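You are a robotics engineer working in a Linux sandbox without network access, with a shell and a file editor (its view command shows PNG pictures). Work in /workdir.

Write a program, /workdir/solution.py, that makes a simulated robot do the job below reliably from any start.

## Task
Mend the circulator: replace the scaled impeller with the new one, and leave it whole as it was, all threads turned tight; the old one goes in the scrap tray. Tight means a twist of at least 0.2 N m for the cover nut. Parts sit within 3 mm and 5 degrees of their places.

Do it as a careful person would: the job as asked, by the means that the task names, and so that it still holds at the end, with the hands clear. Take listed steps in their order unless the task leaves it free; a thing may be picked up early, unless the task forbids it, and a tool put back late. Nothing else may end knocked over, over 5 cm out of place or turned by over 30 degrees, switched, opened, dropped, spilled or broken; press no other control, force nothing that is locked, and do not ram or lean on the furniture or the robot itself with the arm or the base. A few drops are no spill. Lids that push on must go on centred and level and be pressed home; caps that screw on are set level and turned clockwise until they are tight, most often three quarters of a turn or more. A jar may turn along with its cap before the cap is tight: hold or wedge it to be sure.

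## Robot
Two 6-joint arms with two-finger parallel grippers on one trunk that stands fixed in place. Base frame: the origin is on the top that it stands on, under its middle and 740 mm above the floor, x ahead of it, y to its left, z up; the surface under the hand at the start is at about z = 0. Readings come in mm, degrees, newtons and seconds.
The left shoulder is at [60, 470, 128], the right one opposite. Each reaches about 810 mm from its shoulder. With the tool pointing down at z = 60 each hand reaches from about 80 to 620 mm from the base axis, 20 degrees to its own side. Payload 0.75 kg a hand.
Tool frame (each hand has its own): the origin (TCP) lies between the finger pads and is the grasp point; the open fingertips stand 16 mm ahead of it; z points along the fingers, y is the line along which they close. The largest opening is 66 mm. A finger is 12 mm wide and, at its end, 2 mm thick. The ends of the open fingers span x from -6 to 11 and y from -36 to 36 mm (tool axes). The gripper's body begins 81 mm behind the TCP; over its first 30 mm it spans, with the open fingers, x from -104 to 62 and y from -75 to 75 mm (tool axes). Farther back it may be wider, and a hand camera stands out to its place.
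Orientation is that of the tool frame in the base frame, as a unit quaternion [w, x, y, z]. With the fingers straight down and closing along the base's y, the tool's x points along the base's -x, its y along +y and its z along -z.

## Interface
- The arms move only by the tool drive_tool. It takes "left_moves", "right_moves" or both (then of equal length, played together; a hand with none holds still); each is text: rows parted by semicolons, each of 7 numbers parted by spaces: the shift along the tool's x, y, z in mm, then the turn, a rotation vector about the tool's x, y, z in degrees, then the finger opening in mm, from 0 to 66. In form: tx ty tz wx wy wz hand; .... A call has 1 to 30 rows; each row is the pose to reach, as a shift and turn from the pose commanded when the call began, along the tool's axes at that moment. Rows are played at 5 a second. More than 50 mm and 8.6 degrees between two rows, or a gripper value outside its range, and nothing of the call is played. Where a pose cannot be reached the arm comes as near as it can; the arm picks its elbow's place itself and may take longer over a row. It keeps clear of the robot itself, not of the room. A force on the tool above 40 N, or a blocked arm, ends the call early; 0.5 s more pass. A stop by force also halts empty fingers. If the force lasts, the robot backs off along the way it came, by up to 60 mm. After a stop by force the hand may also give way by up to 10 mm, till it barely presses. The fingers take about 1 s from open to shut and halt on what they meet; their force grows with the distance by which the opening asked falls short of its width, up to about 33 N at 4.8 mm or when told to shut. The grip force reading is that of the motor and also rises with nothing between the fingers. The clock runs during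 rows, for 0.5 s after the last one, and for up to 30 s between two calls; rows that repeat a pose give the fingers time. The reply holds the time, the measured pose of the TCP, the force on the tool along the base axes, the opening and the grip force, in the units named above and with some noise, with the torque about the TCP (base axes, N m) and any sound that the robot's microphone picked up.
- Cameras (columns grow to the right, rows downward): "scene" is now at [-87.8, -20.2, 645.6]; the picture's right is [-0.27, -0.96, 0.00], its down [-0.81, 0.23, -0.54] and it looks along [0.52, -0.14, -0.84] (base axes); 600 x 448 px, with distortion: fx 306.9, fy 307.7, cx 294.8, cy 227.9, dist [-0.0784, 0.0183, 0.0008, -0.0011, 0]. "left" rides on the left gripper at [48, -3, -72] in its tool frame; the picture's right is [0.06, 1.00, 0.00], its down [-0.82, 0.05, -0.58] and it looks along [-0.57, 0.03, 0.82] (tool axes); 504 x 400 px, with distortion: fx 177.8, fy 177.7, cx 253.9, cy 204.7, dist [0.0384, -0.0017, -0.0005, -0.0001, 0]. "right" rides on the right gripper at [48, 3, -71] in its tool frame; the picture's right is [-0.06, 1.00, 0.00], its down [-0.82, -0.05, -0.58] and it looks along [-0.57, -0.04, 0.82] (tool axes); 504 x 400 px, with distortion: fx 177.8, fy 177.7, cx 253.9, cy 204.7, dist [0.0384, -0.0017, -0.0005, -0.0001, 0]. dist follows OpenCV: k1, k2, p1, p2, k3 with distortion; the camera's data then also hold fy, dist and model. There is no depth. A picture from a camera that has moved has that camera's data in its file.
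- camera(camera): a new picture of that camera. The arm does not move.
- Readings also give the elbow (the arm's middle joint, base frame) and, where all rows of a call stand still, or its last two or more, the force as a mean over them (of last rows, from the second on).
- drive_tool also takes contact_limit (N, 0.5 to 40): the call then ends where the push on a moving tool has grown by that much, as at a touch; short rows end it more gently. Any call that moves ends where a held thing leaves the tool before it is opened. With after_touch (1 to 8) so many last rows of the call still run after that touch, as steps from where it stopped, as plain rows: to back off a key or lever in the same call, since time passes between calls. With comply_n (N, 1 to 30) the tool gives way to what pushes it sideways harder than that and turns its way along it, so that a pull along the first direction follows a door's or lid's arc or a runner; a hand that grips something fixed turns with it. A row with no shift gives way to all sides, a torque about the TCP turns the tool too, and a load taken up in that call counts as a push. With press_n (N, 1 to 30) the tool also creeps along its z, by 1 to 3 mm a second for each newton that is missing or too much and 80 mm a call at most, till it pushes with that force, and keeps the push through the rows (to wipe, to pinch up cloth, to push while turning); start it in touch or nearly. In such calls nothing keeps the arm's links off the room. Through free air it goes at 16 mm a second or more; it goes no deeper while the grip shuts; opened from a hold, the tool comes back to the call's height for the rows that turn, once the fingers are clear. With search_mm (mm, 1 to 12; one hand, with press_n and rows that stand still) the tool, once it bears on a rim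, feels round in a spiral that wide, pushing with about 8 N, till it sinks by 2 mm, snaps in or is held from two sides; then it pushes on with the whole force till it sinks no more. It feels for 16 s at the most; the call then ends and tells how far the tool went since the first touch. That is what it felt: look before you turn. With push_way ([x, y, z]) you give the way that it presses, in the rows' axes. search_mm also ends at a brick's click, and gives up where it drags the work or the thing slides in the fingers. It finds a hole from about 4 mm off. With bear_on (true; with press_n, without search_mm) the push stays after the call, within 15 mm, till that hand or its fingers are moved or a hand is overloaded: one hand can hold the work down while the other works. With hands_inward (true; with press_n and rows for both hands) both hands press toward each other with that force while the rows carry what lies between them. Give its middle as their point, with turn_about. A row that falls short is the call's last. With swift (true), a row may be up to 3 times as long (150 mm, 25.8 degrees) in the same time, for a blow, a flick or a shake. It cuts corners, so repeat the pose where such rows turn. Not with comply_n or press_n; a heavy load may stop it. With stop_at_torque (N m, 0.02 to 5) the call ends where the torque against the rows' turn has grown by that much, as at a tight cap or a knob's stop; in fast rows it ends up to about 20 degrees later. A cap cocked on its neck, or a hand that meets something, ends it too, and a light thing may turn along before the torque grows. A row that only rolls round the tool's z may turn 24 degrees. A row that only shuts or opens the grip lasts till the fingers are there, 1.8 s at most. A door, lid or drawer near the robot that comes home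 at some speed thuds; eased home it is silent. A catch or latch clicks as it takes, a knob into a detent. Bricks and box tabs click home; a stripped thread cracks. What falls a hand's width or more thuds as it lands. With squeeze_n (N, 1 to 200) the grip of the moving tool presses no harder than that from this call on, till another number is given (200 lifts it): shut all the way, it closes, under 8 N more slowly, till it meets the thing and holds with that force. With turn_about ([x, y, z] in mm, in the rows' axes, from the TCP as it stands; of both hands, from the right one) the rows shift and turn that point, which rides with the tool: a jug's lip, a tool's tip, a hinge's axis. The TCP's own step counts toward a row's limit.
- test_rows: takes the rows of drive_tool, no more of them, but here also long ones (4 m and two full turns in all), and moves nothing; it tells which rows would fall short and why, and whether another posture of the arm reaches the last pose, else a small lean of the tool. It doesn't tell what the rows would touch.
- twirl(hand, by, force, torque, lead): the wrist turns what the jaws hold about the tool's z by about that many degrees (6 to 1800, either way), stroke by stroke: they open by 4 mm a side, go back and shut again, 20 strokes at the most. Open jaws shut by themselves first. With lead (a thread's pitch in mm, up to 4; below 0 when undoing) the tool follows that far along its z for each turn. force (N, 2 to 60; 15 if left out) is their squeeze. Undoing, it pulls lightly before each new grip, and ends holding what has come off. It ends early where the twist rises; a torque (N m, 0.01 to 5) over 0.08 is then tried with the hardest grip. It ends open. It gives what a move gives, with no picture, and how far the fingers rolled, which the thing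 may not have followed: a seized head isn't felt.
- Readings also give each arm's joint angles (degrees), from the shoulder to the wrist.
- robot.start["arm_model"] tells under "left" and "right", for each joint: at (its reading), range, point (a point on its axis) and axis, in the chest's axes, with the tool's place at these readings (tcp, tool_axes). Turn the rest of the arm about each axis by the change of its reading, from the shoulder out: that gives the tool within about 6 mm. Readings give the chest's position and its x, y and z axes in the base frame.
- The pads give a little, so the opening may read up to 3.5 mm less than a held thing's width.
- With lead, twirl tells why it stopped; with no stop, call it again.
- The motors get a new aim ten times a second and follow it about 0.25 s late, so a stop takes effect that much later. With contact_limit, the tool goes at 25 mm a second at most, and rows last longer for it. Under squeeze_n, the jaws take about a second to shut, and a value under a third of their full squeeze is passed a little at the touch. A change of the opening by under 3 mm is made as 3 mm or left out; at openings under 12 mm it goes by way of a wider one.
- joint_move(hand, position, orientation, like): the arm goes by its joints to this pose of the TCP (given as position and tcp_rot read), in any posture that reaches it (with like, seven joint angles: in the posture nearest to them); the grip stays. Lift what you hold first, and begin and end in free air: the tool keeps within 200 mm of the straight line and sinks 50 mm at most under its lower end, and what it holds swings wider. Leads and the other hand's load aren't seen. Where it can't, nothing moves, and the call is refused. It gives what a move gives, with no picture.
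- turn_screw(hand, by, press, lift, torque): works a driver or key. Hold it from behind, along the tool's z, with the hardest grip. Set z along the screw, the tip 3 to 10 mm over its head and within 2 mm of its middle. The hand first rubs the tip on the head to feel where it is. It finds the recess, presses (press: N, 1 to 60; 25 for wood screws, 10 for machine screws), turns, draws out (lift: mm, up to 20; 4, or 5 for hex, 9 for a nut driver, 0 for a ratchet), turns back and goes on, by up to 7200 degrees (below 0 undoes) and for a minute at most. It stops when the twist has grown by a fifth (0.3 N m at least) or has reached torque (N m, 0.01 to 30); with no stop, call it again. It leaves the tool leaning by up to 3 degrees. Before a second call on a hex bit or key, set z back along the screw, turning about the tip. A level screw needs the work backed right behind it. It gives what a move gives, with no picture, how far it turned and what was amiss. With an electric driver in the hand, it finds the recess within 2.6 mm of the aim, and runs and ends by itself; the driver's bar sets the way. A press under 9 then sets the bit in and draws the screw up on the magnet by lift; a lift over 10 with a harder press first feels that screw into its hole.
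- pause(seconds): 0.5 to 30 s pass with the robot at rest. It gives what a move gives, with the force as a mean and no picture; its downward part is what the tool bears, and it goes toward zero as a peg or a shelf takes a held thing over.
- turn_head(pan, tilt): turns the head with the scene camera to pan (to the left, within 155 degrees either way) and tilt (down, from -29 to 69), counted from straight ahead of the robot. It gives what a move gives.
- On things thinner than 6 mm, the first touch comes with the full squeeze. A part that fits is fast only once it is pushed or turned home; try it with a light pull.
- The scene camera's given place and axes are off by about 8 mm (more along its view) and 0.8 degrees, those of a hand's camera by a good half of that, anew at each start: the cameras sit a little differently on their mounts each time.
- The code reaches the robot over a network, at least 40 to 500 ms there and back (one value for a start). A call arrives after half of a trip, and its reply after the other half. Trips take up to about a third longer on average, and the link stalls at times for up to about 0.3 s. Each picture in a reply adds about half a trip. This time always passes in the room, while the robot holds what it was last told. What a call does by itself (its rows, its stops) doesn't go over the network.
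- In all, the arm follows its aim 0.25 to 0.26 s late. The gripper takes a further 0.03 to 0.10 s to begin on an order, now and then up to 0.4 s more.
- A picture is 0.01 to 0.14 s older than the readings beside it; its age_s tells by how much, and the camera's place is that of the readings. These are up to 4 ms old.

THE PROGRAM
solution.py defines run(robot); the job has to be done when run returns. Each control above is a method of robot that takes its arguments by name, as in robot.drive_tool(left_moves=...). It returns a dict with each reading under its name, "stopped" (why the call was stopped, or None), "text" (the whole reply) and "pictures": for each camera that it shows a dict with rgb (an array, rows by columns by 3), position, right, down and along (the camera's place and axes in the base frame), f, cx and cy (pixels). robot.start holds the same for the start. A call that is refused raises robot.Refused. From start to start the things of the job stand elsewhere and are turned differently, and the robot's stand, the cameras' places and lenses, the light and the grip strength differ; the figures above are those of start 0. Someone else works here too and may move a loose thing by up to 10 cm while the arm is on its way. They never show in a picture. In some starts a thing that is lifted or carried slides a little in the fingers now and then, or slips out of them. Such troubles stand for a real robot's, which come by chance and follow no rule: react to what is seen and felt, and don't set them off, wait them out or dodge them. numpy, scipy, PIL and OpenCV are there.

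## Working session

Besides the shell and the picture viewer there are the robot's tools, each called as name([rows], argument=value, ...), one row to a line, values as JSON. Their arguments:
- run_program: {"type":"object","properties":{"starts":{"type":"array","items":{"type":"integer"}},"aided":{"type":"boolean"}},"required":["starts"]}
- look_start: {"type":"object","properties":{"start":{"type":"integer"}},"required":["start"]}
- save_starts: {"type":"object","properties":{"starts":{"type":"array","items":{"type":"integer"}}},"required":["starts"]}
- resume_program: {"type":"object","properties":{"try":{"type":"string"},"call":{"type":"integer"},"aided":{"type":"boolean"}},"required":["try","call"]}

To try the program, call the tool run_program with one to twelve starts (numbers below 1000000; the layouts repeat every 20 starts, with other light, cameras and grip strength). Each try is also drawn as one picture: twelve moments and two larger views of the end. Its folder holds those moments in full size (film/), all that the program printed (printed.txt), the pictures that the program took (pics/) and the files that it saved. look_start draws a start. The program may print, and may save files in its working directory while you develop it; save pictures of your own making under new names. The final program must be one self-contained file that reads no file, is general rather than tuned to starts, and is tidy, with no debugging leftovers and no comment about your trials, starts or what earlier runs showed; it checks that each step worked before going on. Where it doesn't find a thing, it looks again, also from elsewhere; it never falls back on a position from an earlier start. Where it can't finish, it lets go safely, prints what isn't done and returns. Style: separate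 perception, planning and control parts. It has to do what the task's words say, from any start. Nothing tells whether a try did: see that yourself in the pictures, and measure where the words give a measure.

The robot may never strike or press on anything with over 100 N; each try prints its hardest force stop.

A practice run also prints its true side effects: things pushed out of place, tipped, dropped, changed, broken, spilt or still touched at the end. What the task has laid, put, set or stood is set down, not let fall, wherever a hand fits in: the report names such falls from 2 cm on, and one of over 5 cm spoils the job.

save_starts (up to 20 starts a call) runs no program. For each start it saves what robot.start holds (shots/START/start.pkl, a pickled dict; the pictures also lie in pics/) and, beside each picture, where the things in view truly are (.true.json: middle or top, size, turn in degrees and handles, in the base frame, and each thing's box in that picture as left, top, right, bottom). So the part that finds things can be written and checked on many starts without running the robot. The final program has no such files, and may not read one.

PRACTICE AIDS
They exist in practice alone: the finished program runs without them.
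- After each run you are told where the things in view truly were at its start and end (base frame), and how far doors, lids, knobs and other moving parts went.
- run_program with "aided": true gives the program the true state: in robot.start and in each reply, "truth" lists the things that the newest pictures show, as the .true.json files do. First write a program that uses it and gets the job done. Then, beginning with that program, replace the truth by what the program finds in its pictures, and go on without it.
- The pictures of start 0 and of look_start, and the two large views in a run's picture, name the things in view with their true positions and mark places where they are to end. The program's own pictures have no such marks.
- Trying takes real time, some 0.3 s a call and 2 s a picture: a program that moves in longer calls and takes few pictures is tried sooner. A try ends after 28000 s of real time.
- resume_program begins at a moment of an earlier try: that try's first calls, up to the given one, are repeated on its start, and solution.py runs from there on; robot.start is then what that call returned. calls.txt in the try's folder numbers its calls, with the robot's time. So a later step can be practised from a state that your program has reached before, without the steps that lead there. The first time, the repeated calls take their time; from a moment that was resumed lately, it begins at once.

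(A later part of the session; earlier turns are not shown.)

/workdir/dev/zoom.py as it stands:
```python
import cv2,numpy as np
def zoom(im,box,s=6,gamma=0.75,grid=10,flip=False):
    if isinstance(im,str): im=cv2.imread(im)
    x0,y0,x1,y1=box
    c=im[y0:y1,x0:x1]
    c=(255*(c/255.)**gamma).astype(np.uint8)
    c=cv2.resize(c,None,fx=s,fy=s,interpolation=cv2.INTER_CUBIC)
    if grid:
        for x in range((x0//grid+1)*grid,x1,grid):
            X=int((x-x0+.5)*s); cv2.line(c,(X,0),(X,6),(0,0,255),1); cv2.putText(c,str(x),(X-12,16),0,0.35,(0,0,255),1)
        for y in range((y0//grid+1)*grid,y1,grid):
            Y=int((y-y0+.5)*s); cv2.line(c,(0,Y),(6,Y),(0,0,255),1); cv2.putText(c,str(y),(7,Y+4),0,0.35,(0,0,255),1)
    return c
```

```bash
cd /workdir; cat dev/p4_plan.py dev/p5_ctl.py
```

```text
# ======================================================================================
# Planning: what each arm reaches, what stands in the way, where to go and to put things.
# Obstacles are columns: rows of x, y and the height of the top.
# ======================================================================================

class Trouble(Exception):
    """A step that did not work."""


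class Reach:
    """Where an arm can hold its tool straight down, and at which headings."""

    EASY, FULL, WRIST, NEAREST, ROLL = 592.0, 602.0, 213.0, 170.0, 165.0

    def __init__(self, shoulder):
        self.shoulder = shoulder

    def distance(self, xy):
        return norm(xy[:2] - self.shoulder[:2])

    def radius(self, z):
        return np.sqrt(self.EASY ** 2 - (z + self.WRIST - self.shoulder[2]) ** 2)

    def has(self, xy, z):
        return self.NEAREST < self.distance(xy) < self.radius(z)

    def ceiling(self, xy):
        return np.sqrt(max(self.FULL ** 2 - self.distance(xy) ** 2, 0)) + self.shoulder[2] - self.WRIST

    def nearest(self, xy, z):
        distance = self.distance(xy)
        scale = np.clip(distance, self.NEAREST + 40, self.radius(z)) / distance
        return self.shoulder[:2] + (xy[:2] - self.shoulder[:2]) * scale

    def heading(self, xy):
        return np.degrees(np.arctan2(xy[1] - self.shoulder[1], xy[0] - self.shoulder[0]))

    def yaws(self, xy, step=5):
        return self.heading(xy) + np.arange(-self.ROLL, self.ROLL + 1, step)

    def unwrapped(self, xy, yaw):
        return self.heading(xy) + wrap(yaw - self.heading(xy))


def hand_boxes(opening, kind=None):
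    """The hand from below: rows of least x, greatest x, half y and the underside's height over the TCP."""
    half = opening / 2
    boxes = [(-8, 12, half + 10, -17), (-16, 17, half + 19, 2), (-23, 28, half + 25, 22),
             (-31, 31, 76, 80), (-104, -30, 23, 86), (30, 62, 10, 70)]
    return np.array(boxes + ([(-kind.radius, kind.radius, kind.radius, -kind.grip)] if kind else []), float)


def columns(points, top, T=np.eye(4)):
    return np.c_[points @ T[:2, :2].T + T[:2, 3], np.full(len(points), top + T[2, 3])]


POST = np.vstack([columns(ring(20, 26, step=4), 900), columns(ring(0, 55, step=5), 20)])
PUMP_COLUMNS = np.vstack([
    columns(patch(56, 66, step=6), 8), columns(ring(0, 42, step=4), RIM_Z), columns(patch(11, 67, step=4), RIM_Z),
    columns(patch(12, 22, (-34, 0), 4), 55), columns(patch(30, 12, (50, -20), 4), RIM_Z),
    columns(mirrored(ring(0, 3, (0, STUD_Y), 3)), STUD_TOP), columns(ring(0, 3, step=3), SHAFT_TOP)])
TRAY_COLUMNS = columns(band(TRAY_HALF - 6, TRAY_HALF, 5), TRAY_RIM)


def gaps(obstacles, xy, yaw, boxes):
    """The level distance from each box to each obstacle near it, and the TCP height at which they touch."""
    obstacles = obstacles[np.abs(obstacles[:, :2] - xy[:2]).max(1) < 170]
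    ahead, aside = ((obstacles[:, :2] - xy[:2]) @ rot([0, 0, yaw])[:2, :2]).T
    least, greatest, half, underside = boxes.T[:, :, None]
    along = np.maximum(np.maximum(least + ahead, -ahead - greatest), 0)
    return np.hypot(along, np.maximum(np.abs(aside) - half, 0)), obstacles[:, 2] - underside


def clearance(obstacles, xy, z, yaw, boxes):
    gap, touch = gaps(obstacles, xy, yaw, boxes)
    return np.hypot(gap, np.maximum(z - touch, 0)).min(initial=99)


def best_yaw(obstacles, reach, xy, z, boxes, yaws=None):
    """The heading that leaves the hand most room, facing ahead where it is all the same."""
    yaws = reach.yaws(xy) if yaws is None else yaws
    return max(yaws, key=lambda yaw: min(clearance(obstacles, xy, z, yaw, boxes), 35) - 0.01 * abs(yaw))


def free_sweep(obstacles, reach, xy, z, boxes, widest=290):
    """The least and greatest heading of a long stroke that a hand can turn through."""
    yaws = reach.yaws(xy)
    room = np.array([clearance(obstacles, xy, z, yaw, boxes) for yaw in yaws])
    for margin in (30, 22, 15, 8, -1):
        ends = np.flatnonzero(np.diff(np.r_[0, room > margin, 0])).reshape(-1, 2) - (0, 1)
        low, high = max(yaws[ends], key=lambda run: run[1] - run[0], default=(0, 0))
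        if high - low >= 120:
            excess = max(high - low - widest, 0) / 2
            return low + excess, high - excess


def plan_route(obstacles, reach, start, end, boxes):
    """Waypoints (x, y, z, yaw) from start to end that pass over or round the obstacles, no higher than needed."""
    share = np.linspace(0, 1, int(max(norm(end[:2] - start[:2]) / 10, abs(end[3] - start[3]) / 5)) + 3)[:, None]
    routes = []
    for margin in (20, 12, 4):
        for bulge in (0, 70, 140):
            for turning in (share, np.minimum(2 * share, 1), np.maximum(2 * share - 1, 0)):
                way = start + np.c_[share, share, share, turning] * (end - start)
                way[:, 0] += bulge * np.sin(np.pi * share[:, 0])
                floor = np.array([touch[gap < margin].max(initial=-99) + margin
                                  for gap, touch in (gaps(obstacles, p, p[3], boxes) for p in way)])
                floor = np.max([floor, np.r_[-99, floor[:-1]], np.r_[floor[1:], -99], way[:, 2]], 0)
                way[:, 2] = np.minimum(np.maximum.accumulate(floor), np.maximum.accumulate(floor[::-1])[::-1])
                ceiling = np.array([reach.ceiling(p) for p in way])
                beyond = max((way[:, 2] - ceiling).max(), 0) + max(reach.NEAREST - min(map(reach.distance, way)), 0)
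                routes.append((20 * beyond + way[:, 2].max() + 0.5 * bulge - 10 * margin, beyond, way))
        _, beyond, way = min(routes, key=lambda route: route[0])
        if beyond == 0:
            break
    if beyond > 15:
        raise Trouble("no free way for the arm")
    return np.vstack([start, way, end])


class Part:
    """A loose part. `place` is its pose, last seen; `where` is "pump", "table", "hand" or "tray"."""

    def __init__(self, name, kind, where, seat_y=0.0):
        self.name, self.kind, self.where, self.seat_y, self.place = name, kind, where, seat_y, None

    def seat(self, pump):
        return pump @ pose((0, self.seat_y, self.kind.seat))

    def columns(self):
        if self.kind is not COVER:
            return columns(ring(0, self.kind.radius, step=4), self.kind.height, self.place)
        return np.vstack([columns(ring(0, 42, step=6), 8, self.place), columns(patch(11, 67, step=5), 8, self.place),
                          columns(ring(0, 14, step=4), COVER.height, self.place)])


class Bench:
    """Where the things are, and which of the table is bare."""

    def __init__(self):
        self.nuts = [Part("cover nut", NUT, "pump", side * STUD_Y) for side in (1, -1)]
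        self.cover = Part("cover", COVER, "pump")
        self.old = Part("scaled impeller", OLD_IMPELLER, "pump")
        self.new = Part("new impeller", NEW_IMPELLER, "table")
        self.parts = [*self.nuts, self.cover, self.old, self.new]
        self.pump = self.tray = None
        self.fixed, self.spots, self.room = POST, np.zeros((0, 2)), np.zeros(0)

    def set_pump(self, pump):
        self.pump = pump
        for part in self.parts:
            if part.where == "pump":
                part.place = part.seat(pump)

    def map_table(self, plan):
        """Whatever is neither table nor a known thing is taken to rise steeply from its outline."""
        table, seen = plan.stuff("table", 0)
        cells = np.c_[plan.xy.reshape(-1, 2), np.zeros(table.size)]
        back = inverse(self.pump)
        local = apply(back, cells)
        pump = WHOLE_PUMP.blocks(apply(back, plan.camera[:3, 3]), local, margin=14)
        pump |= (np.abs(local[:, :2]) < (68, 78)).all(1)
        loose = np.zeros(table.size, bool)
        if self.tray is not None:
            loose |= (np.abs(apply(inverse(self.tray), cells)[:, :2]) < TRAY_HALF + 30).all(1)
        if self.new.place is not None:
            loose |= np.linalg.norm(cells - self.new.place[:3, 3], axis=1) < 45
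        foreign = (table < 0.25) & seen & ~(pump | loose).reshape(table.shape)
        foreign = cv2.morphologyEx(foreign.astype(np.uint8), cv2.MORPH_OPEN, np.ones((4, 4), np.uint8))
        tops = np.minimum(20 + 3 * plan.CELL * cv2.distanceTransform(foreign, cv2.DIST_L2, 3), 280)
        tops[np.linalg.norm(plan.xy, axis=-1) < 70] = 20
        self.fixed = np.vstack([POST, np.dstack([plan.xy, tops])[::3, ::3][foreign[::3, ::3] > 0]])
        bare = seen & (foreign == 0) & ~pump.reshape(table.shape)
        room = plan.CELL * cv2.distanceTransform(np.pad(bare, 1).astype(np.uint8), cv2.DIST_L2, 3)[1:-1, 1:-1]
        self.spots, self.room = plan.xy[::5, ::5].reshape(-1, 2), room[::5, ::5].ravel()

    def obstacles(self, but=None, pump=True):
        """All that the hands keep clear of, but for one part, and if asked but for the pump."""
        found = [self.fixed]
        if pump:
            found.append(columns(PUMP_COLUMNS[:, :2], PUMP_COLUMNS[:, 2], self.pump))
        if self.tray is not None:
            found.append(columns(TRAY_COLUMNS[:, :2], TRAY_RIM, self.tray))
        for part in self.parts:
            if part is not but and part.place is not None and part.where != "hand" and (pump or part.where != "pump"):
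                found.append(part.columns())
        return np.vstack(found)

    def free_spot(self, part, reaches, near):
        """A bare place for a part, within all these reaches and as near to a point as can be."""
        kind, obstacles = part.kind, self.obstacles(but=part)
        boxes = hand_boxes(kind.opening, kind)
        order = np.argsort(np.linalg.norm(self.spots - near[:2], axis=1))
        for margin in (32, 22, 12):
            for xy in self.spots[order][self.room[order] > kind.radius + margin]:
                if self.tray is not None and self.over_tray(xy, -kind.radius):
                    continue
                if all(reach.has(xy, kind.grip + 3 * margin) and reach.distance(xy) > 230
                       and any(clearance(obstacles, xy, kind.grip, yaw, boxes) > margin for yaw in reach.yaws(xy, 30))
                       for reach in reaches):
                    return xy
        raise Trouble(f"no free place for the {part.name}")

    def over_tray(self, xy, inset):
        return bool((np.abs((xy[:2] - self.tray[:2, 3]) @ self.tray[:2, :2]) < TRAY_HALF - inset).all())


# ======================================================================================
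# Control: the link to the robot and the moves of one hand. "True" poses are the readings
# corrected by what the hand's camera last saw of the pump.
# ======================================================================================

class Dropped(Trouble):
    """What the hand held has left the fingers."""


class Link:
    """The robot's calls, with the newest readings kept."""

    def __init__(self, robot):
        self.robot, self.readings = robot, robot.start

    def call(self, name, **arguments):
        try:
            reply = getattr(self.robot, name)(**arguments)
        except self.robot.Refused as refusal:
            raise Trouble(f"the robot refused a call: {refusal}") from refusal
        if "left_position" in reply:
            self.readings = reply
        return reply

    def picture(self, camera):
        return View(self.call("camera", camera=camera)["pictures"][camera])


class Chain:
    """An arm's six turning joints, from the robot's own model."""

    def __init__(self, start, side):
        model = start["arm_model"][side]
        chest = pose(start["chest position"], np.array(start["chest axes"]).T)
        self.live = [i for i, (low, high) in enumerate(model["range"]) if high > low]
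        self.zero = np.array(model["at"])[self.live]
        self.points = apply(chest, np.array(model["point"])[self.live])
        axes = np.array(model["axis"])[self.live] @ chest[:3, :3].T
        self.axes = axes / np.linalg.norm(axes, axis=1, keepdims=True)
        self.tcp = apply(chest, model["tcp"])

    def jacobian(self, angles):
        """The tool's shift and turn for a degree of each joint."""
        M, points, axes = np.eye(4), [], []
        for point, axis, angle in zip(self.points, self.axes, angles - self.zero):
            points.append(apply(M, point))
            axes.append(M[:3, :3] @ axis)
            M = M @ turned(np.eye(4), axis * angle, point)
        return np.vstack([np.radians(np.cross(axes, apply(M, self.tcp) - points)).T, np.array(axes).T])


def difference(a, b):
    """The shift and turn that take pose b to pose a."""
    return np.r_[a[:3, 3] - b[:3, 3], rot_vector(a[:3, :3] @ b[:3, :3].T)]


def rows_through(poses, pace, turn_pace=8.0):
    """Evenly paced poses along a chain of poses, without its first."""
    steps = [difference(b, a) for a, b in zip(poses, poses[1:])]
    ends = np.cumsum([max(norm(step[:3]) / pace, norm(step[3:]) / turn_pace, 1e-6) for step in steps])
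    rows = []
    for at in np.linspace(0, ends[-1], int(np.ceil(ends[-1])) + 1)[1:]:
        i = min(np.searchsorted(ends, at), len(steps) - 1)
        step = steps[i] * np.interp(at, [ends[i - 1] if i else 0, ends[i]], [0, 1])
        rows.append(pose(poses[i][:3, 3] + step[:3], rot(step[3:]) @ poses[i][:3, :3]))
    return rows


class Hand:
    # How far, in degrees, a joint's aim may change either way before friction lets it follow.
    DEAD_BAND = np.array([0.25, 0.7, 0.4, 0.2, 0.15, 0.3])

    def __init__(self, link, side):
        self.link, self.side = link, side
        self.chain = Chain(link.robot.start, side)
        self.reach = Reach(self.chain.points[1])
        self.command, self.opening = self.read, min(self.width, 66.0)
        self.band = np.array([-self.DEAD_BAND, self.DEAD_BAND])
        self.shift, self.twist, self.placed = np.zeros(3), np.eye(3), False
        self.mount = inverse(View(link.robot.start["pictures"][side]).pose) @ self.read
        self.load, self.hold = None, None

    def reading(self, name):
        return self.link.readings[f"{self.side}_{name}"]

    @property
    def read(self):
        w, x, y, z = self.reading("tcp_rot")
        return pose(self.reading("position"), Rotation.from_quat([x, y, z, w]).as_matrix())

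    @property
    def true(self):
        read = self.read
        return pose(read[:3, 3] + self.shift, self.twist @ read[:3, :3])

    @property
    def yaw(self):
        return self.reach.unwrapped(self.true[:2, 3], yaw_of(self.true))

    @property
    def camera(self):
        return self.true @ inverse(self.mount)

    @property
    def width(self):
        return self.reading("width")

    @property
    def angles(self):
        return np.array(self.reading("joint angles"))[self.chain.live]

    @property
    def lead(self):
        """How far each joint's aim lies ahead of its reading."""
        return np.linalg.solve(self.chain.jacobian(self.angles), difference(self.command, self.read))

    def learn(self, true):
        read = self.read
        self.shift, self.twist, self.placed = true[:3, 3] - read[:3, 3], true[:3, :3] @ read[:3, :3].T, True

    def view(self):
        view = self.link.picture(self.side)
        hide_fingers(view, self.mount, self.width)
        return view

    def play(self, poses, **options):
        """Drives through poses as the robot reads them, and tells why that stopped early, if it did."""
        for first in range(0, len(poses), 30):
            steps = [inverse(self.command) @ T for T in poses[first:first + 30]]
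            rows = [" ".join(f"{v:.2f}" for v in (*T[:3, 3], *rot_vector(T[:3, :3]), self.opening)) for T in steps]
            stopped = self.link.call("drive_tool", **{f"{self.side}_moves": "; ".join(rows)}, **options)["stopped"]
            self.command = self.read if stopped else self.command @ steps[-1]
            if self.load and self.width < self.load.kind.width - 4:
                raise Dropped(f"the {self.load.name} slipped out of the fingers")
            if stopped:
                return stopped

    def grip(self, opening):
        self.opening = opening
        self.play([self.command])

    def roll(self, angle, pace=23.5, **options):
        """Turns the hand about its own axis; a positive angle is clockwise from above."""
        count = int(np.ceil(abs(angle) / pace))
        poses = [self.command @ upright((0, 0, 0), angle * i / count) for i in range(1, count + 1)]
        return self.play(poses + poses[-1:], **options)

    def go(self, path, pace=30.0):
        """Moves freely through true poses; it ends some millimetres off the last."""
        aims = [pose(T[:3, 3] - self.shift, self.twist.T @ T[:3, :3]) for T in path]
        rows = [self.command] + rows_through([self.command] + aims, pace)
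        stopped = self.play(rows[1:] + rows[-1:])
        if stopped:
            raise Trouble(f"the {self.side} arm was stopped: {stopped}")
        last_move = np.linalg.solve(self.chain.jacobian(self.angles), difference(rows[-1], rows[-2]))
        middle = self.lead - np.clip(last_move / 0.5, -1, 1) * self.DEAD_BAND
        self.band = np.array([middle - self.DEAD_BAND, middle + self.DEAD_BAND])

    def steer(self, true):
        """One short step to a pose; each joint that has to move is led across its dead band."""
        J, before, dead = self.chain.jacobian(self.angles), self.read, self.DEAD_BAND
        wanted = np.linalg.solve(J, difference(true, self.true))
        low, high = self.band
        idle = np.clip(self.lead, 0.8 * low + 0.2 * high, 0.2 * low + 0.8 * high)
        step = J @ np.where(np.abs(wanted) < 0.06, idle, wanted + np.where(wanted > 0, high, low))
        aim = pose(before[:3, 3] + step[:3], rot(step[3:]) @ before[:3, :3])
        stopped = self.play(rows_through([self.command, aim], 10) + [aim])
        if stopped:
            raise Trouble(f"the {self.side} arm was stopped: {stopped}")
        moved, lead = np.linalg.solve(J, difference(self.read, before)), self.lead
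        high = np.where((moved > 0.12) & (wanted > 0), lead, np.maximum(high, lead))
        low = np.where((moved < -0.12) & (wanted < 0), lead, np.minimum(low, lead))
        low = np.where(wanted > 0, np.clip(low, high - 3 * dead, high - dead), low)
        high = np.where(wanted < 0, np.clip(high, low + dead, low + 3 * dead), high)
        self.band = np.array([low, high])

    def settle(self, true, within=0.7, steps=6):
        for _ in range(steps):
            off = difference(true, self.true)
            if norm(off[:2]) < within and abs(off[2]) < 2 * within and np.abs(off[3:]).max() < within:
                break
            self.steer(true)

    def slide(self, true, step=4.0, push=6.0):
        """Straight up or down to a pose in short steps; False where something holds the tool back."""
        way = np.sign(true[2, 3] - self.true[2, 3])
        friction, band = 4.0, self.band
        for _ in range(40):
            before = self.true[2, 3]
            left = way * (true[2, 3] - before)
            if left < 1:
                return True
            self.steer(shifted(true, -way * UP * max(left - step, 0)))
            against = -way * self.reading("wrist_force")[2]
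            if way * (self.true[2, 3] - before) > 0.6 * min(left, step):
                friction, band = max(against, 2.0), self.band
            elif against > friction + push:
                break
        self.band = band
        self.steer(self.true)
        return False
```

```bash
cd /workdir; cat dev/p6_job.py
```

```text
# ======================================================================================
# The job: looking, taking and putting parts, and the order of the steps.
# ======================================================================================

LOOK_HEIGHT = 200.0
TABLE_MIDDLE, TABLE_HALF = (300, 0), (350, 540)
HEAD_POSES = [(0, 62), (-25, 60), (25, 60), (0, 48), (0, 69)]
TIGHT = 0.3


class Job:
    def __init__(self, robot):
        self.link, self.bench = Link(robot), Bench()
        self.hands = [Hand(self.link, side) for side in ("left", "right")]
        self.busy = None
        self.scene_shift = np.zeros(3)

    # ---- moving about -------------------------------------------------------------------

    def boxes(self, hand):
        return hand_boxes(hand.width, hand.load.kind) if hand.load else hand_boxes(hand.opening)

    def travel(self, hand, xy, z, yaw=None, but=None):
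        """Takes a hand to a place over whatever is in the way, after sending the other one home."""
        if self.busy not in (None, hand):
            self.go_home(self.busy)
        self.busy = hand
        obstacles, boxes = self.bench.obstacles(but), self.boxes(hand)
        yaw = best_yaw(obstacles, hand.reach, xy, z, boxes) if yaw is None else yaw
        route = plan_route(obstacles, hand.reach, np.r_[hand.true[:3, 3], hand.yaw], np.r_[xy[:2], z, yaw], boxes)
        hand.go([pointing_down(p[:3], p[3]) for p in route[1:]], 20 if hand.load else 30)

    def home(self, hand):
        return hand.reach.shoulder[:2] * (1, 0.94) + (190, 0)

    def go_home(self, hand):
        self.busy = None
        self.travel(hand, self.home(hand), 330, 0)
        self.busy = None

    def hover_over(self, hand, xy, z=LOOK_HEIGHT):
        """Puts the hand's camera where it sees well round a place."""
        self.travel(hand, hand.reach.nearest(xy[:2] + (20, 0), z), z)

    # ---- looking ------------------------------------------------------------------------

    def prepare(self):
        """Finds where each camera sits on its hand, and clears the head's view."""
        for hand in self.hands:
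            given, fits = hand.mount, [find_mount(View(self.link.robot.start["pictures"][hand.side]), hand.width, hand.mount)]
            here = hand.true[:3, 3]
            hand.go([pointing_down((*here[:2], 340), hand.yaw), pointing_down((*self.home(hand), 340), 0)])
            hand.grip(66)
            fits.append(find_mount(self.link.picture(hand.side), hand.width, given))
            best = max(fits, key=lambda fit: fit.score)
            if best.score < 0.5:
                raise Trouble(f"the {hand.side} camera does not show its fingers")
            hand.mount = best.T

    def scene_plan(self, view=None):
        view = view or self.link.picture("scene")
        return Plan(view, shifted(view.pose, self.scene_shift), TABLE_MIDDLE, TABLE_HALF)

    def survey(self):
        """Finds the pump and maps the table; a hand's look at the pump corrects the head's picture."""
        for pan, tilt in HEAD_POSES:
            self.link.call("turn_head", pan=pan, tilt=tilt)
            plan = self.scene_plan()
            pump = find_pump(plan)
            if pump is not None:
                break
        else:
            raise Trouble("the circulator was not found")
        self.bench.set_pump(pump)
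        self.note_loose(plan, 1000)
        self.bench.map_table(plan)
        hand = min(self.hands, key=lambda hand: hand.reach.distance(pump[:2, 3]))
        self.visit_pump(hand)
        self.scene_shift = -hand.shift * (1, 1, 0)
        hand.learn(shifted(hand.true, self.scene_shift))
        self.bench.set_pump(shifted(pump, self.scene_shift))
        plan = self.scene_plan(plan.view)
        self.note_loose(plan, 1000)
        self.bench.map_table(plan)

    def spot(self, plan, part, radius, least):
        """A part, or the tray if the part is None, in a plan and within a radius of its last place."""
        bench = self.bench
        signs, yaws = (part.kind.signs, part.kind.yaws) if part else (TRAY_SIGNS, TRAY_YAWS)
        last = part.place if part else bench.tray
        taken = [(bench.pump[:2, 3], 45)] + [(other.place[:2, 3], 25) for other in bench.parts if part and
                                             other is not part and other.where == "table" and other.place is not None]
        for score, T in plan.spot(signs, yaws, taken, count=3):
            if score > least and (last is None or norm(T[:2, 3] - last[:2, 3]) < radius):
                return T

    def note_loose(self, plan, radius):
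        """Updates the places of the loose things that the plan shows clearly."""
        tray = self.spot(plan, None, radius, 0.85)
        self.bench.tray = self.bench.tray if tray is None else tray
        for part in self.bench.parts:
            if part.where == "table":
                place = self.spot(plan, part, radius, 0.85)
                part.place = part.place if place is None else place

    def search(self, part):
        """Looks for a part, or for the tray, from the head in its several poses and then from the hands."""
        if self.busy and not self.busy.load:
            self.go_home(self.busy)
        for least in (0.85, 0.7):
            for pan, tilt in HEAD_POSES:
                self.link.call("turn_head", pan=pan, tilt=tilt)
                place = self.spot(self.scene_plan(), part, 1000, least)
                if place is not None:
                    self.link.call("turn_head", pan=HEAD_POSES[0][0], tilt=HEAD_POSES[0][1])
                    return place
        raise Trouble(f"the {part.name if part else 'scrap tray'} was not found")

    def visit_pump(self, hand):
        """Learns where a hand truly is from a look at the pump, trying several viewpoints."""
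        for offset in ((0, 0), (-25, 30), (-25, -30), (25, 0)):
            self.hover_over(hand, self.bench.pump[:2, 3] + offset - (20, 0))
            if self.sight_pump(hand):
                return
        raise Trouble(f"the {hand.side} camera does not make out the pump")

    def sight_load(self, hand, view):
        """Measures how the load sits in the fingers."""
        fit = fit_held(view, hand.load.kind, hand.mount @ hand.hold)
        if fit.score > 0.45:
            hand.hold = inverse(hand.mount) @ fit.T
        return fit.score > 0.45

    def sight_pump(self, hand, view=None):
        view, back = view or hand.view(), inverse(hand.camera)
        others = [(part.kind.model, back @ part.place) for part in self.bench.parts if part.where == "pump"]
        if hand.load:
            self.sight_load(hand, view)
            others.append((hand.load.kind.model, hand.mount @ hand.hold))
        for wide in (False, True)[not hand.placed:]:
            fit = fit_pump(view, back @ self.bench.pump, others, wide)
            if fit.score > 0.62 and fit.count > 120:
                hand.learn(self.bench.pump @ inverse(fit.T) @ hand.mount)
                return True
        return False

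    def sight_part(self, hand, part, view=None, radius=12):
        """Measures a part that should stand near its last place."""
        view = view or hand.view()
        fit = fit_standing(view, part.kind, inverse(hand.camera) @ part.place, radius)
        if fit.score > 0.45:
            part.place = hand.camera @ fit.T
        return fit.score > 0.45

    def close_plan(self, hand, xy):
        view = hand.view()
        if hand.load:
            self.sight_load(hand, view)
            hide_part(view, hand.load.kind, hand.mount @ hand.hold)
        return Plan(view, hand.camera, xy[:2], (210, 210))

    # ---- taking -------------------------------------------------------------------------

    def close_on(self, hand, part):
        hand.grip(0)
        if abs(hand.width - part.kind.width) > 3.5:
            hand.grip(part.kind.opening)
            raise Trouble(f"the fingers did not close on the {part.name}")

    def take_up(self, hand, part, place):
        """Notes that the shut fingers now carry a part that stood at a place."""
        hold = inverse(hand.true) @ place
        hand.load, hand.hold, part.where = part, shifted(hold, (0, -hold[1, 3], 0)), "hand"

    def reach_into_pump(self, hand, part, yaw):
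        """Brings the open fingers round a part that sits in the pump."""
        kind = part.kind
        hand.grip(kind.opening)
        grasp = pointing_down(part.place[:3, 3] + UP * kind.grip, yaw)
        above = shifted(grasp, UP * (kind.height - kind.grip + 30))
        self.travel(hand, above[:2, 3], above[2, 3], yaw)
        if not self.sight_pump(hand):
            self.visit_pump(hand)
            self.travel(hand, above[:2, 3], above[2, 3], yaw)
        hand.settle(above, 1.5)
        if not hand.slide(grasp, 8):
            raise Trouble(f"the fingers met something over the {part.name}")
        hand.settle(grasp, 1.0, 3)
        return grasp

    def lift_out(self, hand, part):
        """Draws the held part straight off its shaft or studs."""
        clear = part.kind.pin + 5 - (hand.true @ hand.hold)[2, 3]
        if not hand.slide(shifted(hand.true, UP * clear), 6, 10):
            self.let_go(hand, "pump")
            raise Trouble(f"the {part.name} does not come off")

    def take_from_pump(self, hand, part):
        obstacles, xy = self.bench.obstacles(pump=False), part.place[:2, 3]
        yaw = best_yaw(obstacles, hand.reach, xy, part.kind.seat + part.kind.grip, hand_boxes(part.kind.opening))
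        self.reach_into_pump(hand, part, yaw)
        self.close_on(hand, part)
        self.take_up(hand, part, part.place)
        self.lift_out(hand, part)

    def sweep_for(self, hand, nut):
        return free_sweep(self.bench.obstacles(pump=False), hand.reach, nut.seat(self.bench.pump)[:2, 3],
                          NUT.seat + NUT.grip, hand_boxes(NUT.opening))

    def unscrew(self, hand, nut):
        """Turns a nut anticlockwise, stroke by stroke, until a light pull lifts it."""
        low, high = self.sweep_for(hand, nut)
        self.reach_into_pump(hand, nut, low)
        for _ in range(int(2 * THREAD_LENGTH / THREAD_PITCH * 360 / (high - low))):
            self.close_on(hand, nut)
            hand.roll(low - high)
            rise = min(nut.place[2, 3] + THREAD_PITCH * (high - low) / 360, NUT.seat + THREAD_LENGTH) - nut.place[2, 3]
            nut.place = shifted(nut.place, UP * rise)
            if nut.place[2, 3] > NUT.seat + THREAD_LENGTH - 0.2:
                hold = inverse(hand.true) @ upright(nut.place[:3, 3], hand.yaw)
                if hand.slide(shifted(hand.true, UP * 6), 4):
                    self.take_up(hand, nut, hand.true @ hold)
                    return self.lift_out(hand, nut)
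            hand.grip(NUT.opening)
            hand.roll(high - low)
            hand.settle(pointing_down(nut.place[:3, 3] + UP * NUT.grip, low), 1.5, 3)
        raise Trouble("a cover nut does not come off")

    def take_from_table(self, hand, part):
        """Finds the part afresh on the way down; False where it now lies beyond this hand's reach."""
        kind = part.kind
        hand.grip(kind.opening)
        self.hover_over(hand, part.place[:2, 3])
        place = self.spot(self.close_plan(hand, part.place[:2, 3]), part, 140, 0.7)
        if place is None:
            part.place = None
            raise Trouble(f"the {part.name} is not where it was")
        part.place = place
        if not hand.reach.has(place[:2, 3], kind.grip + 20):
            return False
        yaw = best_yaw(self.bench.obstacles(but=part), hand.reach, place[:2, 3], kind.grip, self.boxes(hand))
        self.travel(hand, place[:2, 3], kind.height + 37, yaw)
        if not self.sight_part(hand, part, radius=20):
            raise Trouble(f"the {part.name} is not seen standing under the fingers")
        grasp = pointing_down(part.place[:3, 3] + UP * kind.grip, yaw)
        hand.settle(shifted(grasp, UP * (hand.true[2, 3] - grasp[2, 3])), 2.0, 3)
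        if not hand.slide(grasp, 8):
            raise Trouble(f"the fingers met something over the {part.name}")
        hand.settle(grasp, 1.0, 3)
        self.close_on(hand, part)
        self.take_up(hand, part, part.place)
        hand.slide(shifted(hand.true, UP * 14), 8, 10)
        return True

    # ---- putting ------------------------------------------------------------------------

    def let_go(self, hand, where):
        part, hand.load = hand.load, None
        part.where, part.place = where, hand.true @ hand.hold
        hand.grip(part.kind.opening)

    def draw_back(self, hand, part):
        hand.slide(shifted(hand.true, UP * (part.place[2, 3] + part.kind.height + 30 - hand.true[2, 3])), 10, 10)

    def carrying(self, hand, position, yaw):
        """The hand's pose, at about this heading, that holds its load upright at a position."""
        return upright(position, yaw + yaw_of(pose(rotation=FINGERS_DOWN) @ hand.hold)) @ inverse(hand.hold)

    def set_down(self, hand, xy, z, where):
        """Lowers the load until the surface at about z bears it, and lets go."""
        part = hand.load
        yaw = best_yaw(self.bench.obstacles(), hand.reach, xy, z + part.kind.grip, hand_boxes(part.kind.opening, part.kind))
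        self.travel(hand, xy, z + part.kind.grip + 24, yaw)
        self.sight_load(hand, hand.view())
        hand.slide(self.carrying(hand, (*xy, z - 14), yaw))
        if (hand.true @ hand.hold)[2, 3] > z + 9:
            hand.slide(shifted(hand.true, UP * 20), 8)
            raise Trouble(f"something lies where the {part.name} was to be set down")
        self.let_go(hand, where)
        self.draw_back(hand, part)
        if not self.sight_part(hand, part):
            raise Trouble(f"the {part.name} is not seen standing where it was set down")

    def park(self, hand, hands, near):
        self.set_down(hand, self.bench.free_spot(hand.load, [h.reach for h in hands], near), 0, "table")

    def scrap(self, hand):
        """Sets the load down in the tray; False where the tray now lies beyond this hand's reach."""
        bench = self.bench
        for z in (150, 110):
            self.hover_over(hand, bench.tray[:2, 3] + (30, 0), z)
            tray = self.spot(self.close_plan(hand, bench.tray[:2, 3]), None, 140, 0.75)
            bench.tray = self.search(None) if tray is None else tray
            if not hand.reach.has(bench.tray[:2, 3], 60):
                return False
        self.set_down(hand, bench.tray[:2, 3], TRAY_FLOOR, "tray")
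        return True

    def insert(self, hand):
        """Lowers the load over its shaft or studs, feeling round where it catches on a tip."""
        part, bench = hand.load, self.bench
        kind, seat = part.kind, part.seat(bench.pump)
        yaws = hand.reach.yaws(seat[:2, 3])
        if kind is COVER:
            askew = yaw_of(seat) - yaw_of(pose(rotation=FINGERS_DOWN) @ hand.hold)
            yaws = [yaw for yaw in askew + 180 * np.arange(-3, 4) if yaws[0] - 5 < yaw < yaws[-1] + 5]
        yaw = best_yaw(bench.obstacles(pump=False), hand.reach, seat[:2, 3], kind.seat + kind.grip, self.boxes(hand), yaws)
        rests = kind.seat + (THREAD_LENGTH if kind is NUT else 0)

        def aim(offset, z):
            position = (*(seat[:2, 3] + offset), z)
            if kind is COVER:
                heading = yaw_of(hand.true @ hand.hold)
                return upright(position, heading + wrap(yaw_of(seat) - heading, 180)) @ inverse(hand.hold)
            return self.carrying(hand, position, yaw)

        self.travel(hand, seat[:2, 3], kind.pin + kind.grip + 18, yaw)
        for offset in ((0, 0), (0, 0), (1.3, 0), (-1.3, 0), (0, 1.3), (0, -1.3), (1.8, 1.8), (-1.8, -1.8), (1.8, -1.8), (-1.8, 1.8)):
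            for z in (kind.pin + 10, kind.pin + 4):
                if not self.sight_pump(hand):
                    raise Trouble("the pump is not seen under the hand")
                hand.settle(aim(offset, z), 1.5 if z > kind.pin + 5 else 0.5)
            hand.slide(aim(offset, rests - 8), 3.5)
            if (hand.true @ hand.hold)[2, 3] < rests + 3:
                return
            hand.slide(aim(offset, kind.pin + 8), 6, 10)
        raise Trouble(f"the {part.name} does not go on")

    def check_seated(self, hand, part):
        """Measures from above that a part sits in its place."""
        view, seat = hand.view(), part.seat(self.bench.pump)
        part.place = upright(seat[:3, 3], yaw_of(seat))
        seen = self.sight_pump(hand, view) and self.sight_part(hand, part, view)
        off = difference(part.place, seat)
        if not seen or norm(off[:2]) > 2.5 or abs(off[2]) > 3 or norm(off[3:5]) > 4:
            raise Trouble(f"the {part.name} does not sit in its place")
        part.place = seat

    def screw_on(self, hand, nut):
        """Turns a nut that rests on its stud clockwise, stroke by stroke, until it is tight."""
        low, high = self.sweep_for(hand, nut)
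        seat, turned = nut.seat(self.bench.pump), 0.0
        for _ in range(int(2 * THREAD_LENGTH / THREAD_PITCH * 360 / (high - low))):
            hand.roll(hand.yaw - high)
            height = max(THREAD_LENGTH - THREAD_PITCH * turned / 360, 0)
            hand.settle(pointing_down(seat[:3, 3] + UP * (height + NUT.grip), high), 1.2, 3)
            self.close_on(hand, nut)
            stopped = hand.roll(high - low, stop_at_torque=TIGHT)
            turned += high - hand.yaw
            print('stroke',turned,stopped,hand.reading('moment'),hand.true[:3,3]) #DBG
            if stopped:
                for a in (1,1,1,2,3,5,20,60): #DBG
                    if hand.yaw-a>low-10: #DBG
                        hand.roll(a); print('more',a,hand.yaw,hand.reading('moment'),extra_text(self.link.readings),[x['yaw'] for x in truth(self.link.readings,'cover nut')]) #DBG
                hand.roll(-0.5)
                hand.grip(NUT.opening)
                nut.place = seat
                return
            hand.grip(NUT.opening)
        raise Trouble("a cover nut does not get tight")

    def fit(self, hand):
        part = hand.load
        self.insert(hand)
        self.let_go(hand, "pump")
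        if part.kind is NUT:
            self.screw_on(hand, part)
        self.draw_back(hand, part)
        self.check_seated(hand, part)

    # ---- the steps ----------------------------------------------------------------------

    def able(self, xy, z):
        """The hands that reach a place, the nearer one first."""
        hands = sorted(self.hands, key=lambda hand: hand.reach.distance(xy))
        return [hand for hand in hands if hand.reach.has(xy, z)] or hands[:1]

    def stage(self, part, goal):
        """Takes a part to its goal, or hands it on by way of the table where no arm reaches both."""
        bench, kind = self.bench, part.kind
        if part.where == "table" and part.place is None:
            part.place = self.search(part)
        if goal == "tray" and bench.tray is None:
            bench.tray = self.search(None)
        seat = part.seat(bench.pump)[:2, 3]
        target = bench.tray[:2, 3] if goal == "tray" else seat
        putters = self.able(target, 60 if goal == "tray" else kind.pin + kind.grip + 18)
        if part.where != "hand":
            takers = self.able(part.place[:2, 3], kind.pin + kind.grip + 10 if part.where == "pump" else kind.grip + 35)
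            hand = next((hand for hand in putters if hand in takers), takers[0])
            if not hand.placed:
                self.visit_pump(hand)
            if part.where != "pump":
                if not self.take_from_table(hand, part):
                    return
            elif kind is NUT:
                self.unscrew(hand, part)
            else:
                self.take_from_pump(hand, part)
        hand = self.busy
        if goal == "table" or hand not in putters:
            self.note_loose(self.scene_plan(), 130)
            self.park(hand, [hand, putters[0]], hand.true[:2, 3] if goal == "table" else (hand.true[:2, 3] + target) / 2)
        elif goal == "tray":
            self.scrap(hand)
        else:
            self.fit(hand)

    def bring(self, part, goal):
        for _ in range(4):
            self.stage(part, goal)
            if part.where == goal:
                return
        raise Trouble(f"the {part.name} did not get to the {goal}")

    def mend(self):
        bench = self.bench
        self.prepare()
        self.survey()
        nuts = sorted(bench.nuts, key=lambda nut: self.able(nut.place[:2, 3], 160)[0] is not self.busy)
        for part, goal in [(nuts[0], "table"), (nuts[1], "table"), (bench.cover, "table"), (bench.old, "tray"),
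                           (bench.new, "pump"), (bench.cover, "pump"), (nuts[0], "pump"), (nuts[1], "pump")]:
            self.bring(part, goal)
        self.go_home(self.busy)


def run(robot):
    try:
        Job(robot).mend()
    except Trouble as trouble:
        print(f"Not done: {trouble}.")
```

```bash
cd /workdir; cat dev/dbg.py dev/util.py dev/c3.py dev/c2.py
```

```text
import pickle, traceback, functools
np.set_printoptions(precision=2, suppress=True, linewidth=200)
LOG=[]; OUT=[]; JOB=[]
_call=Link.call
def _logged(self,name,**k):
    r=_call(self,name,**k)
    if not LOG: LOG.append(('start',{},self.robot.start))
    LOG.append((name,k,r))
    odd=[l for l in extra_text(r) if not l.startswith(('right joints','left joints','stops so far','pictures','picture','camera'))] if name!='camera' else []
    if odd: print('  !',len(LOG)-1,r.get('time'),odd)
    return r
Link.call=_logged
def truth(r,name):
    t=r.get('truth') or []
    t=t['things'] if isinstance(t,dict) else t
    return [x for x in t if x['name']==name and 'centre' in x]
def extra_text(r):
    return [l for l in r['text'].split('\n') if l.strip() and not l.startswith(('left_','right_','chest','head','time'))]
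DEPTH=[0]
def short(a):
    if isinstance(a,Hand): return a.side
    if isinstance(a,Part): return a.name+('' if a.place is None else str(a.place[:3,3].round(0)))
    if isinstance(a,np.ndarray): return str(a[:3,3].round(1))+f'@{yaw_of(a):.0f}' if a.shape==(4,4) else str(a.round(0))
    if isinstance(a,(View,Plan)): return '.'
    if isinstance(a,float): return f'{a:.1f}'
    if isinstance(a,(list,tuple)): return '('+','.join(map(short,a))+')'
    return str(a)
def trace(cls,name,enter=False):
    f=getattr(cls,name)
    @functools.wraps(f)
    def g(self,*a,**k):
        head=' '*DEPTH[0]+f'{name} '+' '.join(map(short,a))
        if enter: print(f'[{len(LOG)} t{self.link.readings["time"]:.0f}]',head)
        DEPTH[0]+=1
        try: r=f(self,*a,**k)
        except Trouble as e:
            if not getattr(e,'told',0): print('  TROUBLE',len(LOG),head,e); e.told=1
            raise
        finally: DEPTH[0]-=1
        if not enter:
            h=self if isinstance(self,Hand) else next((x for x in a if isinstance(x,Hand)),None)
            print(f'   {len(LOG)-1}',head,'->',short(r),'' if h is None else f'at {h.true[:3,3].round(1)} {h.yaw:.0f} w{h.width} F{h.reading("wrist_force")}')
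        return r
    setattr(cls,name,g)
for n in 'stage survey search unscrew take_from_pump take_from_table set_down scrap insert screw_on check_seated recover'.split():
    if hasattr(Job,n): trace(Job,n,True)
for n in 'travel spot sweep_for'.split(): trace(Job,n)
trace(Hand,'slide')
_view=Hand.view
def _v(self):
    v=_view(self); j=JOB[0]
    OUT.append((traceback.extract_stack()[-2].name,len(LOG)-1,self.side,self.true,self.mount,self.width,dict(pump=j.bench.pump,tray=j.bench.tray,parts=[(p.name,p.where,p.place) for p in j.bench.parts],hold=self.hold if self.load else None))); return v
Hand.view=_v
_init=Job.__init__
def _i(self,robot): JOB.append(self); _init(self,robot)
Job.__init__=_i
def tracefit(name):
    f=globals()[name]
    def g(view,*a,**k):
        r=f(view,*a,**k); prior=next(x for x in a if isinstance(x,np.ndarray))
        d=inverse(prior)@r.T
        s=f'      {name} {len(LOG)-1} {r.score:.2f} n{r.count} d{d[:3,3].round(1)} {rot_vector(d[:3,:3]).round(1)}'
        if name=='fit_pump': s=f'      {name} {len(LOG)-1} {r.score:.2f} n{r.count} d{(apply(d,UP*120)-UP*120).round(1)} {rot_vector(d[:3,:3]).round(1)}'
        if name=='fit_held': h=inverse(JOB[0].busy.mount)@r.T; s+=f' hold {h[:3,3].round(1)} {rot_vector(FINGERS_DOWN@h[:3,:3]).round(1)}'
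        print(s); return r
    globals()[name]=g
for n in 'fit_pump fit_standing fit_held find_mount'.split(): tracefit(n)
_run=run
def run(robot):
    try: _run(robot)
    finally:
        pickle.dump(LOG,open('log.pkl','wb')); pickle.dump(OUT,open('extra.pkl','wb'))
import sys,pickle,glob,json,time; sys.path.insert(0,'/workdir/dev')
import numpy as np,cv2
np.set_printoptions(precision=2, suppress=True, linewidth=200)
from zoom import zoom; from mont import mont
def load(*parts,g=None):
    g=g if g is not None else sys._getframe(1).f_globals
    for p in parts: exec(compile(open(f'/workdir/dev/{p}.py').read(),p,'exec'),g)
def overlay(view,items,G,s=4,pad=12,box=None,gamma=0.75):
    """items: (model,T,others)"""
    allp=[]
    for m,T,oth in items:
        P,Tn,lab=G['visible_edges'](view,m,T,oth)
        if len(P)==0: continue
        px,n=G['edge_pixels'](view,T,P,Tn); off,w=G['edge_offsets'](view,px,n,1.5)
        allp.append((px,(w>0)&(np.abs(off)<0.9)))
    if box is None:
        A=np.vstack([a for a,b in allp]) if allp else np.array([[0,0],[view.width,view.height]])
        box=(max(0,int(A[:,0].min()-pad)),max(0,int(A[:,1].min()-pad)),min(view.width,int(A[:,0].max()+pad)),min(view.height,int(A[:,1].max()+pad)))
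    if s<0: s=max(1,int(-s/max(box[2]-box[0],box[3]-box[1])))
    im=zoom(view.rgb[:,:,::-1],box,s=s,gamma=gamma,grid=0)
    for px,ok in allp:
        for p,o in zip(px,ok):
            cv2.circle(im,(int((p[0]-box[0]+.5)*s*16-8),int((p[1]-box[1]+.5)*s*16-8)),18,(0,255,0) if o else (0,0,255),-1,cv2.LINE_AA,4)
    return im
def logpics(run):
    L=pickle.load(open(glob.glob(f'/workdir/runs/{run}_*/log.pkl')[0],'rb')); out=[]; last=None
    for i,(n,k,r) in enumerate(L):
        if 'left_position' in r: last=r
        for c,p in (r.get('pictures') or {}).items(): out.append((i,c,p,last,r.get('truth')))
    return out

def snaps(run):
    d=glob.glob(f'/workdir/runs/{run}')[0]
    L=pickle.load(open(d+'/log.pkl','rb')); X=pickle.load(open(d+'/extra.pkl','rb')); out=[]
    for tag,i,side,true,mount,width,*more in X:
        r=L[i][2]; c=list(r['pictures'])[0]
        out.append(dict(tag=tag,i=i,side=side,true=true,mount=mount,width=width,pic=r['pictures'][c],truth=r.get("truth"),**(more[0] if more else {})))
    return out
from util import *
load('p0_geom','p1_view','p2_models','p3_find','p4_plan')
# bare pump fit on logged pictures
for run,W in (('008_start0',upright((270,100,0))),('008_start10',upright((220,-100,0)))):
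    S=snaps(run); sg=1 if run[-2]=='t' else -1; nuts=[sg,-sg]; cover=True; last=None
    for s in S:
        if s['tag']=='nut held' and last=='pump': nuts.pop(0)
        if s['tag']=='cover held': cover=False
        last=s['tag']
        cam=s['true']@inverse(s['mount'])
        if norm(s['true'][:2,3]-W[:2,3])>70 or 'free' in s['tag']: continue
        v=View(s['pic']); hide_fingers(v,s['mount'],s['width']); back=inverse(cam)
        oth=[(NUT.model,back@W@pose((0,n*56,114))) for n in nuts]+([(COVER.model,back@W@pose((0,0,106)))] if cover else [])
        if s['tag'] in('pump','open','nut held','cover held'): oth.append((OLD_IMPELLER.model,back@W@pose((0,0,92))))
        txt=''
        if 'held' in s['tag']:
            k={'nut':NUT,'cov':COVER,'old':OLD_IMPELLER}[s['tag'][:3]]
            t0=time.time(); f=fit_held(v,k,s['mount']@pose((0,0,k.grip),FINGERS_DOWN)); oth.append((k.model,f.T)); h=inverse(s['mount'])@f.T
            txt=f'held {f.score:.2f} {h[:3,3]} {rot_vector(FINGERS_DOWN@h[:3,:3])} {time.time()-t0:.1f}s'
        t0=time.time(); f=fit_pump(v,back@W,oth,s is S[0]); t=W@inverse(f.T)@s['mount']
        print(s['tag'],round(f.score,2),f.count,t[:3,3]-s['true'][:3,3],rot_vector(t[:3,:3]@s['true'][:3,:3].T),f'{time.time()-t0:.1f}s',txt)
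from util import *
load('p0_geom','p1_view','p2_models','p3_find')
def things(t): return t['things'] if isinstance(t,dict) else t
ims=[]
for n in range(20):
    st=pickle.load(open(f'/workdir/shots/{n}/start.pkl','rb')); v=View(st['pictures']['scene'])
    t=things(json.load(open(f'/workdir/shots/{n}/pics/000_scene.true.json')))
    g=lambda k:([x for x in t if x['name']==k and 'centre' in x]+[dict(centre=[0,0,0],yaw=0)])[0]
    t0=time.time(); P=Plan(v,v.pose,(250,0),(300,480))
    sp=P.spot(PUMP_SIGNS,range(0,180,15),count=2)
    W=find_pump(P); s=f'{n} pump {sp[0][0]:.2f} {sp[1][0]:.2f} {sp[0][1][:2,3]-g("pump cover")["centre"][:2]} {yaw_of(sp[0][1]):.0f}'
    if W is not None: s+=f' -> {W[:2,3]-g("pump cover")["centre"][:2]} {yaw_of(W):.1f}'
    for nm,sg,yw in (('new impeller',NEW_IMPELLER.signs,(0,)),('scrap tray',TRAY_SIGNS,range(0,180,10))):
        f=P.spot(sg,yw,taken=[(W[:2,3],70)] if W is not None else [],count=2); s+=f' | {nm[:3]} {f[0][0]:.2f} {f[1][0]:.2f} {f[0][1][:2,3]-g(nm)["centre"][:2]} {wrap(yaw_of(f[0][1])-g(nm)["yaw"],180):.0f}'
    print(s,round(time.time()-t0,1))
    ims.append((np.dstack([P.stuff(k,0)[0] for k in ('grey','table','brass')])*P.layer(0)[1][...,None]*255).astype(np.uint8)[::-1,::-1].copy())
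mont(ims,'/workdir/tmp/a.png',5,1.1)
```

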